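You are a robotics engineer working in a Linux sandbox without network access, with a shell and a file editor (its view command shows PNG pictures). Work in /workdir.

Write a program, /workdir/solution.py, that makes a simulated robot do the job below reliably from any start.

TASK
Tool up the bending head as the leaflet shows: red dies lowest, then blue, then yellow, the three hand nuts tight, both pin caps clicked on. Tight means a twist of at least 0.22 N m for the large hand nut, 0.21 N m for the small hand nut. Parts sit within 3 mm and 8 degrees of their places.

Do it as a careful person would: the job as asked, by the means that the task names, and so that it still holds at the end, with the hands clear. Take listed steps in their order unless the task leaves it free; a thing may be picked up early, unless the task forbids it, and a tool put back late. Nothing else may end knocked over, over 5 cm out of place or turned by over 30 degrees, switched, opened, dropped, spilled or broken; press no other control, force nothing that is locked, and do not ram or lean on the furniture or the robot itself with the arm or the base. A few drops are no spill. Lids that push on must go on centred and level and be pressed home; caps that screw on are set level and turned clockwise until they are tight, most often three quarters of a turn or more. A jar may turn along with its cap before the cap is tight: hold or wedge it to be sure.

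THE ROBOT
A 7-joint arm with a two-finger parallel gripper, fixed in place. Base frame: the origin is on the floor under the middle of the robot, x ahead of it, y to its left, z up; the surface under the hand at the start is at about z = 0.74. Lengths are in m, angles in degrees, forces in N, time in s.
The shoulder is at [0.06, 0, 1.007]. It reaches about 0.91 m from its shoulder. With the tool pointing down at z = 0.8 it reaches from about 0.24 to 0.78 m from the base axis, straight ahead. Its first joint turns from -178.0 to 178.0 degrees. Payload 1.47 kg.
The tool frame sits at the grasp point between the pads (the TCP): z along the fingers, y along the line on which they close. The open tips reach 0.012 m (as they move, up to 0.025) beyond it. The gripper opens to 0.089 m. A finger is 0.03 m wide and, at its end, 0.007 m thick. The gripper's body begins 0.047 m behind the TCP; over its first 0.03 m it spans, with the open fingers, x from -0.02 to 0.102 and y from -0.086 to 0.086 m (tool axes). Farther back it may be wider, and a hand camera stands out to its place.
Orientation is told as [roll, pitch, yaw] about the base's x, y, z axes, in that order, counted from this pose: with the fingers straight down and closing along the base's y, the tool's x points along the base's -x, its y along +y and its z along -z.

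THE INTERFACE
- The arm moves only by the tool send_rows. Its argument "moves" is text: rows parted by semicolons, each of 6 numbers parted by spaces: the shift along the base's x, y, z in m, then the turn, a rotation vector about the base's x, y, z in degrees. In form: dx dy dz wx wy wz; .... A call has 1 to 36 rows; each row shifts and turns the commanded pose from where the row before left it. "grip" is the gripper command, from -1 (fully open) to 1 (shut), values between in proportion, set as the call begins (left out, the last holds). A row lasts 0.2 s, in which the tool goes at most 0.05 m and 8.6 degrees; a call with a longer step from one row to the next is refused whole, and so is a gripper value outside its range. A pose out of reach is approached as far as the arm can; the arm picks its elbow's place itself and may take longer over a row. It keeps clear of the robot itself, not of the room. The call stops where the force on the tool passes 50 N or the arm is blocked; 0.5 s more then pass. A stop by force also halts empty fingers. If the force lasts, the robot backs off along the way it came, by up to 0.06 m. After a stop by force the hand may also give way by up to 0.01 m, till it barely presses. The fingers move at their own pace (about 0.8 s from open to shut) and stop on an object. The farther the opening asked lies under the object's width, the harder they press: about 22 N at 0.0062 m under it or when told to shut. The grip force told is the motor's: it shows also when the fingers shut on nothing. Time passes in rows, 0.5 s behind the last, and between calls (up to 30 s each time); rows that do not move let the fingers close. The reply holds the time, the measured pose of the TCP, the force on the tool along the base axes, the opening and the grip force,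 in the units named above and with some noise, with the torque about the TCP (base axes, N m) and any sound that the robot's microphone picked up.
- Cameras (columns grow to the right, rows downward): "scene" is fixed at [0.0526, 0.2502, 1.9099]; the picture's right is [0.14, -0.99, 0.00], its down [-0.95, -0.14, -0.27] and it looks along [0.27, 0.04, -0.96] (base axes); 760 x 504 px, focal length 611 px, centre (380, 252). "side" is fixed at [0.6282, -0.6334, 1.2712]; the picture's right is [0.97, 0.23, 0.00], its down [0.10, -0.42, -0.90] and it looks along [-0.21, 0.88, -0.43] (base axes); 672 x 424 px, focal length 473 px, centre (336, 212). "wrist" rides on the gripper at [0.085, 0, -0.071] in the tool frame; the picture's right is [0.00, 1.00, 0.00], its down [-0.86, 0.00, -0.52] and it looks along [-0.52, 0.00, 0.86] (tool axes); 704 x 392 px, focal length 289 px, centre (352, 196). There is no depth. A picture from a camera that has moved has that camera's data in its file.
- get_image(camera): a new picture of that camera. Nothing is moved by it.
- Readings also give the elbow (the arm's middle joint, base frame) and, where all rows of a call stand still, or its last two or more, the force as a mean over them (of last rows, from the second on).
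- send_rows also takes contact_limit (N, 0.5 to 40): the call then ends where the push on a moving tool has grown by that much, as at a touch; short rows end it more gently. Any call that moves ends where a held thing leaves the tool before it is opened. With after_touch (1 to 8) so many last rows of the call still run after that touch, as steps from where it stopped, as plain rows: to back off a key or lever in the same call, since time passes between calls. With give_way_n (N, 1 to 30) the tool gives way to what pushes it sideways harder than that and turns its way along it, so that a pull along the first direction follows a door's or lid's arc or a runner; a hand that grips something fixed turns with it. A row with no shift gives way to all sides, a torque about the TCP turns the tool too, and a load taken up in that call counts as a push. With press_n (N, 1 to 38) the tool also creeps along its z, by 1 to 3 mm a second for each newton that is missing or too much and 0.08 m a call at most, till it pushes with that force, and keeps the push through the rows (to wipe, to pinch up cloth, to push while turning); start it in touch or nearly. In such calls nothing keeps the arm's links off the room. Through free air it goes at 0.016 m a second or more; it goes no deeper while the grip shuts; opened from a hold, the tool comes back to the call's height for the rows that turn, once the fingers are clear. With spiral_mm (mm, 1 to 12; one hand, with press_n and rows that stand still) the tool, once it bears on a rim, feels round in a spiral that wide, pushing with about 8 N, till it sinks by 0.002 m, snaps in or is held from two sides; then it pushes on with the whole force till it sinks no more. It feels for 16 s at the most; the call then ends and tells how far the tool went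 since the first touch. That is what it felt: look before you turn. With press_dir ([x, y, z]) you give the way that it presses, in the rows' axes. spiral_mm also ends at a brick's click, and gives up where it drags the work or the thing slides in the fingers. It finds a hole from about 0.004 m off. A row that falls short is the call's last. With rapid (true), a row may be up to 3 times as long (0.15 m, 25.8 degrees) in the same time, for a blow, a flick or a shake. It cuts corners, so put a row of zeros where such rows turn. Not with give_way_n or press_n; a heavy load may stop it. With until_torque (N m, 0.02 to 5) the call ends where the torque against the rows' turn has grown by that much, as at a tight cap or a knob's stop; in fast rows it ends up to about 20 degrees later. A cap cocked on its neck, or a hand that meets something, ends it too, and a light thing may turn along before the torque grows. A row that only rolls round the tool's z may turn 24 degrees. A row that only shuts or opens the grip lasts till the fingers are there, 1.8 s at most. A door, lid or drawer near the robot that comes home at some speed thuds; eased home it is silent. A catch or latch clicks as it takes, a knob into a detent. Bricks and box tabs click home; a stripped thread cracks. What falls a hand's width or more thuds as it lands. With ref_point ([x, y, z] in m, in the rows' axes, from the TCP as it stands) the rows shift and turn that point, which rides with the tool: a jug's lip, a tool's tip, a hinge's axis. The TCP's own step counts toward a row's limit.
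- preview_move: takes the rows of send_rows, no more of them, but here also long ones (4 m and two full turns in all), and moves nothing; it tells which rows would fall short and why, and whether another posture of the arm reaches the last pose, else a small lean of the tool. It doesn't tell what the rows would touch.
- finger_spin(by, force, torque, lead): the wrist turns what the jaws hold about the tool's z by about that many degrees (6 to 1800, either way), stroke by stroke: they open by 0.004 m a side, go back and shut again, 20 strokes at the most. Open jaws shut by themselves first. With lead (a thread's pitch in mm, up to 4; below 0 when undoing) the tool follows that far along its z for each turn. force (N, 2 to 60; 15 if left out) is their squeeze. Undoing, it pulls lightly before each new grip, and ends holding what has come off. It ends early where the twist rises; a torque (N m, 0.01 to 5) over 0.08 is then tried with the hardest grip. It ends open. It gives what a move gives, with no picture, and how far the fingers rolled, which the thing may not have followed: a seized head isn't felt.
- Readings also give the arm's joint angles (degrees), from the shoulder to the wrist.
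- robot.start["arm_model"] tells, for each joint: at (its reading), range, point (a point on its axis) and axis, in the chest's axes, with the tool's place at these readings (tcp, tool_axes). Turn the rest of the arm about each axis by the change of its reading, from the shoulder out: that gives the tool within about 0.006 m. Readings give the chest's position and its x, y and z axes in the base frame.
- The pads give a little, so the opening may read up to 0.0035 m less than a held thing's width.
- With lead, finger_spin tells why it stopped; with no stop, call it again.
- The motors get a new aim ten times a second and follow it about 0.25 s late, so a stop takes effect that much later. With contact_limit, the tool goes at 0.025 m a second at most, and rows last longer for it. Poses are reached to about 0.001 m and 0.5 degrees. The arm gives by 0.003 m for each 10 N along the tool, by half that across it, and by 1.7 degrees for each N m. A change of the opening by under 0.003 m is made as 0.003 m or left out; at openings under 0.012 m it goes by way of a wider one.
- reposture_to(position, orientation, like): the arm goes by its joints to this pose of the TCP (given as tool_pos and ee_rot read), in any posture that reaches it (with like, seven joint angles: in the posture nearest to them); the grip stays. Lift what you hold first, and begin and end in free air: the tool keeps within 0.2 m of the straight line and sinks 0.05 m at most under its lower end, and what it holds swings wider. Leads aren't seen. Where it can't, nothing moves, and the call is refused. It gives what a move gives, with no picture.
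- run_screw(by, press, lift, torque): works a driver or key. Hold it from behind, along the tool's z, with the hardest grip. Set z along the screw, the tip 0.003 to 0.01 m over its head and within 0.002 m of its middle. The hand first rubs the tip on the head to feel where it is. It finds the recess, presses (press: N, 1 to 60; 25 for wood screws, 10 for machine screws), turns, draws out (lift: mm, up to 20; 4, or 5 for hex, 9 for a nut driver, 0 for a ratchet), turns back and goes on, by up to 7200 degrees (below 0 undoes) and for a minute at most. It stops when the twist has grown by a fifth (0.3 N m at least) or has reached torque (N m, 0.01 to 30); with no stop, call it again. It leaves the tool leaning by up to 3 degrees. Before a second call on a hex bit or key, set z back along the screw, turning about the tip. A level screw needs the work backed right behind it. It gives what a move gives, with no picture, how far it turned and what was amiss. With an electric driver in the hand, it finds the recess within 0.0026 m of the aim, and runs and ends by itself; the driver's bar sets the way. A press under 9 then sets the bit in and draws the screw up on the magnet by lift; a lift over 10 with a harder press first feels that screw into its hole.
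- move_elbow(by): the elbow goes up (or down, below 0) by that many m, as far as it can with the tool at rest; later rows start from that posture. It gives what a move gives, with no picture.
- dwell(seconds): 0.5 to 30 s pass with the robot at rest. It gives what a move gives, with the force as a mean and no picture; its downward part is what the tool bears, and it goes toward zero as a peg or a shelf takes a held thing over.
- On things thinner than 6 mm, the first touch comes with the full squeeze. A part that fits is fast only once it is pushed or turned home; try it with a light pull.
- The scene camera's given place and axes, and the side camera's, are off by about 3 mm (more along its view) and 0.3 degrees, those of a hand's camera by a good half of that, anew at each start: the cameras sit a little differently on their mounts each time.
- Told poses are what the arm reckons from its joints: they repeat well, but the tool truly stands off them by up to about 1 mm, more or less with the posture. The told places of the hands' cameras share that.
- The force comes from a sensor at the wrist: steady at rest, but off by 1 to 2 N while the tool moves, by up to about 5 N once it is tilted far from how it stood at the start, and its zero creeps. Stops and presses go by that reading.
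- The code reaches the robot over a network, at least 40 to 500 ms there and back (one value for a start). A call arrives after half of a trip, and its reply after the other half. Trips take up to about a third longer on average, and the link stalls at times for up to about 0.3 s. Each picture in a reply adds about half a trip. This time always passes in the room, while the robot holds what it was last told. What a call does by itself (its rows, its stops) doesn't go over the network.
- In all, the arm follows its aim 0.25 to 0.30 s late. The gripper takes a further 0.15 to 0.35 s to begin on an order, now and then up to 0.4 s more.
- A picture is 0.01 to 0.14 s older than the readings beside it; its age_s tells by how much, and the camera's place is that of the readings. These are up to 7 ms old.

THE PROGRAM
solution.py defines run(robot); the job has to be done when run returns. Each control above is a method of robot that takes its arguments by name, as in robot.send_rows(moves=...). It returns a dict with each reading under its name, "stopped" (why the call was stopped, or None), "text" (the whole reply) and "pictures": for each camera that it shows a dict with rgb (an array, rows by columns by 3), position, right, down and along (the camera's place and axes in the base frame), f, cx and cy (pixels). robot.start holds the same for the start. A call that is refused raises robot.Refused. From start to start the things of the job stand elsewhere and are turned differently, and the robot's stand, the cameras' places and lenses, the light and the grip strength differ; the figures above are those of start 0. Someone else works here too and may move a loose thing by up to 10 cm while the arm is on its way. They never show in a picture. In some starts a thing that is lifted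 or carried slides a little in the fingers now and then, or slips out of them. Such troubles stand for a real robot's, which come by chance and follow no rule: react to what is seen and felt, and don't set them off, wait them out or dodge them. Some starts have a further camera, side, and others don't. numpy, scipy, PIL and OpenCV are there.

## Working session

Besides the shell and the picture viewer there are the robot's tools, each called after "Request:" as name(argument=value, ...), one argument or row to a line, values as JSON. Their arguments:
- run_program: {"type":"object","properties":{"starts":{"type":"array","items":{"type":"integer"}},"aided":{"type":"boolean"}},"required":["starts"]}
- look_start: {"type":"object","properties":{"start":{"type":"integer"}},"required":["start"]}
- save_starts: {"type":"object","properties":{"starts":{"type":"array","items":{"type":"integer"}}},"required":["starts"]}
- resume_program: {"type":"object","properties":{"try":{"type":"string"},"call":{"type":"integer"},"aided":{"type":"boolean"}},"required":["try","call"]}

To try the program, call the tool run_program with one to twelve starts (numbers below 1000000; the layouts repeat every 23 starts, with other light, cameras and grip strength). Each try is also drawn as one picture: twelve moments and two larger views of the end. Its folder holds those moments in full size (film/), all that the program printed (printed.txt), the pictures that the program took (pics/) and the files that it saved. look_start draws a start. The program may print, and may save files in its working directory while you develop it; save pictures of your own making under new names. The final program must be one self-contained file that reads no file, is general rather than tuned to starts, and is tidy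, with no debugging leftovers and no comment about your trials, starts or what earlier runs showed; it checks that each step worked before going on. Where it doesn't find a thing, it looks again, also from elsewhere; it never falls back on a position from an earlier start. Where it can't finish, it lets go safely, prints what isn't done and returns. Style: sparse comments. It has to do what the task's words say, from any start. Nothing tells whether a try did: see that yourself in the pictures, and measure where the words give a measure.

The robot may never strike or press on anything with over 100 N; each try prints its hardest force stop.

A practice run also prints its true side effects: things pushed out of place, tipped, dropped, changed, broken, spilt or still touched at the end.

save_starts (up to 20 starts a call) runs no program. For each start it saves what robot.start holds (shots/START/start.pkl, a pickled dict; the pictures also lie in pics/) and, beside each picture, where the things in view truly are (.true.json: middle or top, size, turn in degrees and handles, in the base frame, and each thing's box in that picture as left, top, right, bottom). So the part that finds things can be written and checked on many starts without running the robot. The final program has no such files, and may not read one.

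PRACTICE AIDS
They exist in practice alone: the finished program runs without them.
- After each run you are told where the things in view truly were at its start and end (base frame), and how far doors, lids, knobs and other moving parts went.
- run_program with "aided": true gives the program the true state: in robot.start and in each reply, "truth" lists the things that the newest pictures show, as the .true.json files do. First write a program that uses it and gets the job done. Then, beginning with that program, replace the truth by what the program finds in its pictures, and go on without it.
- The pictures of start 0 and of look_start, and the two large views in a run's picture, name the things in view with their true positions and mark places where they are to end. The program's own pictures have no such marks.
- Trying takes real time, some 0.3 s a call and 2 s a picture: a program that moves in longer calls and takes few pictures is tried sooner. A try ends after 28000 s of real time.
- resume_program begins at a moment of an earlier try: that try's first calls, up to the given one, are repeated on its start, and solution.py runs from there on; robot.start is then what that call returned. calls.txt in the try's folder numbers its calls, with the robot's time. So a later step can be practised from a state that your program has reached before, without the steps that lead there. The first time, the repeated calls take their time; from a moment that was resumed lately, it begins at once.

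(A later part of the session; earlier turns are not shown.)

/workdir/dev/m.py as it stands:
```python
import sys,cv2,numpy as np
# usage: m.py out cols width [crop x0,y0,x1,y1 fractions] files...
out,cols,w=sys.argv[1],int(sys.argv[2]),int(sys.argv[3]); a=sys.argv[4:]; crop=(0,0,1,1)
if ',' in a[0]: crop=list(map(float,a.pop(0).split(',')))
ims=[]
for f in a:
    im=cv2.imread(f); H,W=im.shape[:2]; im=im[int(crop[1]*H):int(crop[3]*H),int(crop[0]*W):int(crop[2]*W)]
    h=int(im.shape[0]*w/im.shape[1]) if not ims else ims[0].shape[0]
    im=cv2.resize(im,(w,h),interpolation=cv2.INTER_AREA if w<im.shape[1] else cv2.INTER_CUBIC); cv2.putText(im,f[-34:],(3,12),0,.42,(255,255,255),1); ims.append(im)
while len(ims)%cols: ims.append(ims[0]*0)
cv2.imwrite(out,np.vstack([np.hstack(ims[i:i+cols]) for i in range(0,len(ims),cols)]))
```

View /workdir/tmp/v1.png

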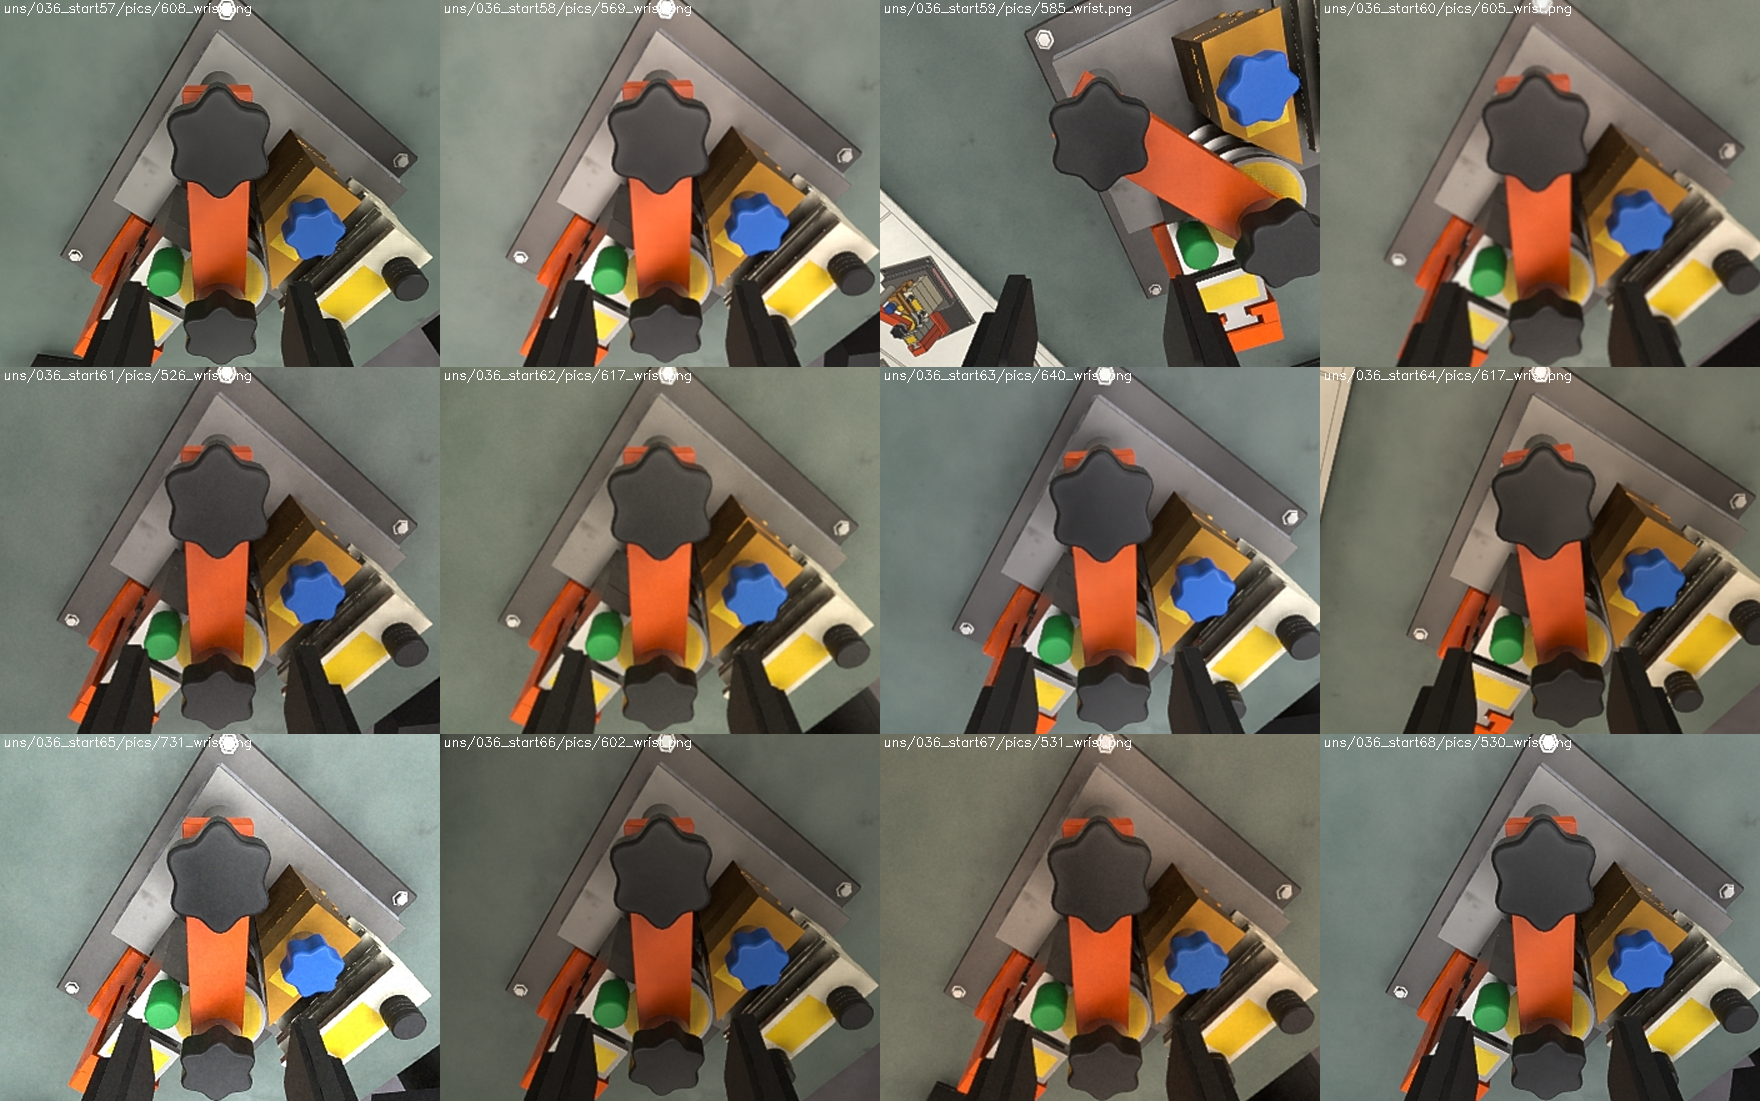

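View /workdir/runs/036_start65/film.png

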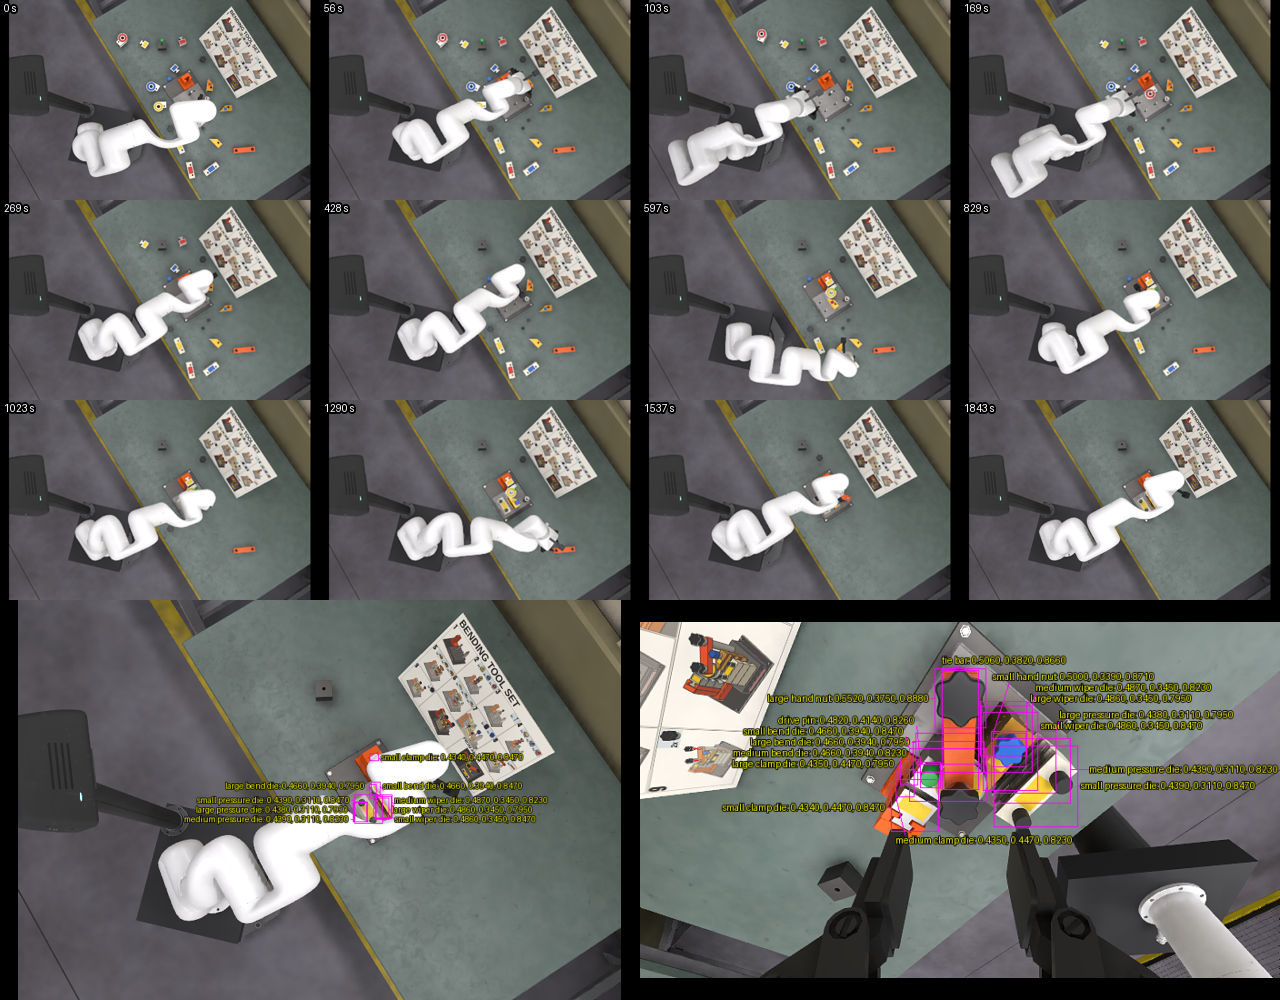

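```bash
cd /workdir; python3 dev/m.py tmp/v1.png 4 440 0.65,0.64,0.88,0.88 $(for s in $(seq 57 68); do ls runs/036_start$s/film.png; done)
```

```text
(no output)
```

View /workdir/tmp/v1.png

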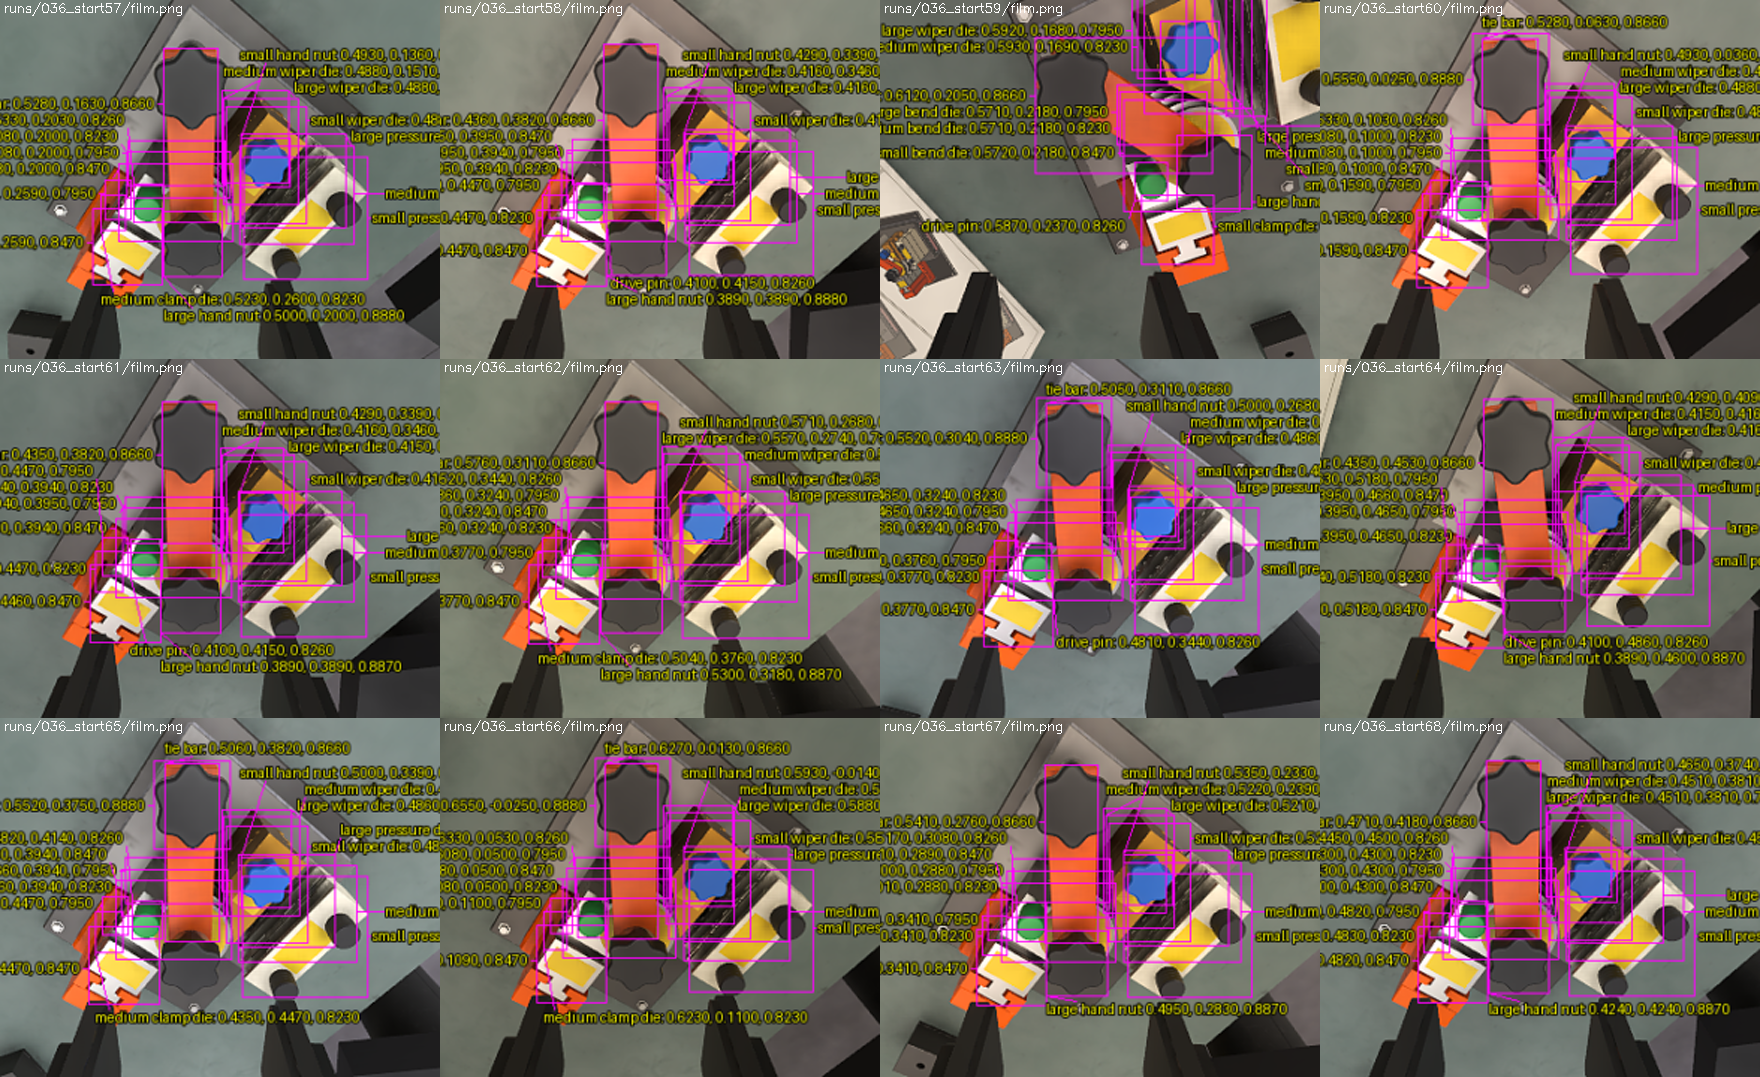

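```bash
cd /workdir && cmp solution.py tmp/final_v7.py && echo same; ls runs/036_start59; ls runs/036_start59/film; for s in 60 62; do echo == $s; grep -n -i -E "seat|slip|miss|not " runs/036_start$s/printed.txt | head -20; done
```

```text
same
calls.txt
film
film.png
pics
printed.txt
solution.py
00_0s.png
01_41s.png
02_97s.png
03_141s.png
04_205s.png
05_296s.png
06_464s.png
07_639s.png
08_790s.png
09_982s.png
10_1277s.png
11_1507s.png
== 60
1:Setback: the red clamp die is not on its seat.
2:Setback: the red wiper die was not gripped.
== 62
1:Setback: the red clamp die is not on its seat.
```

View /workdir/runs/036_start59/film.png

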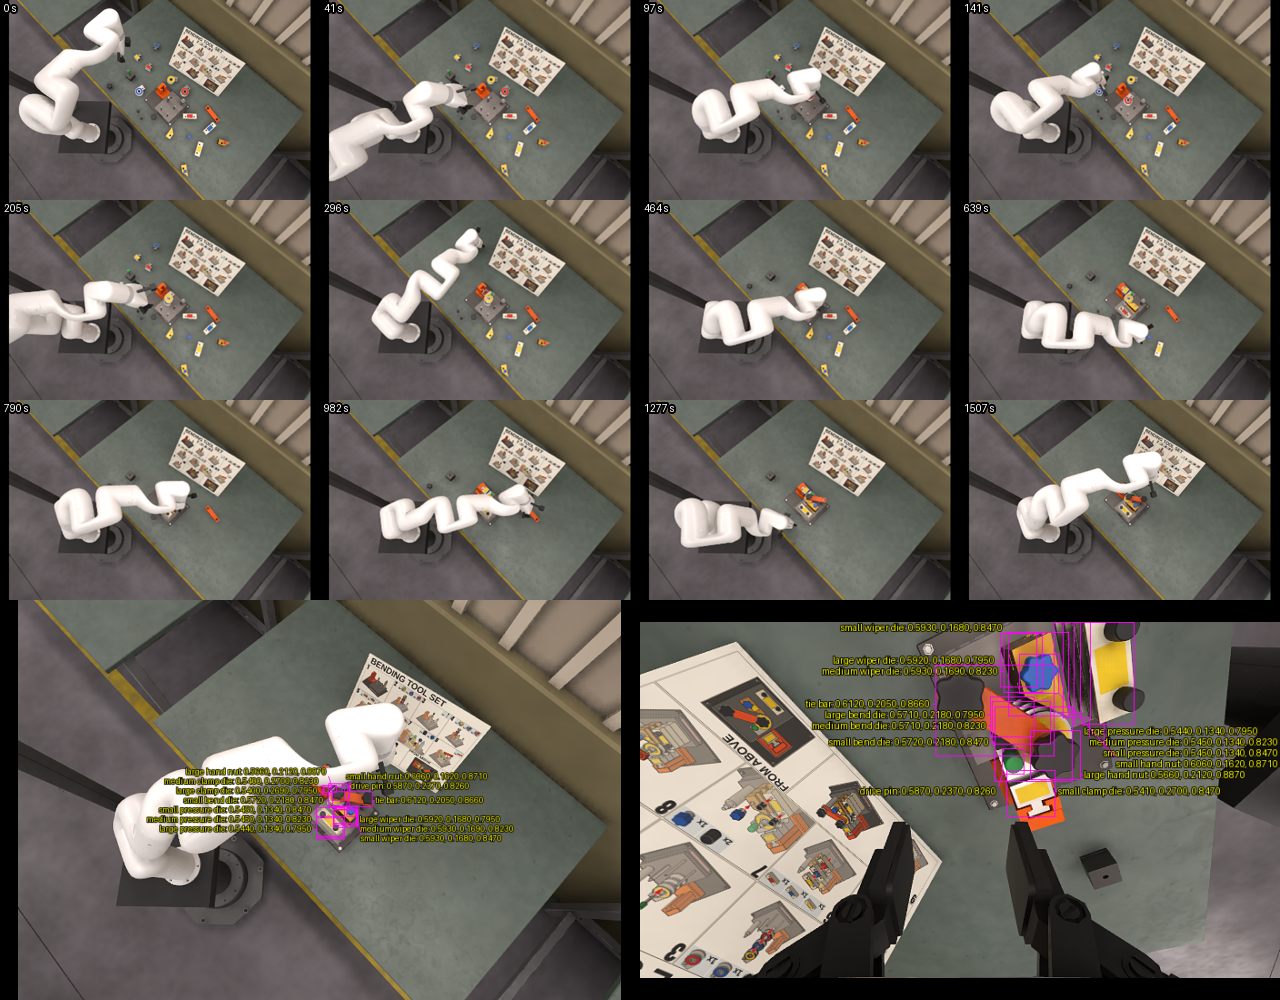

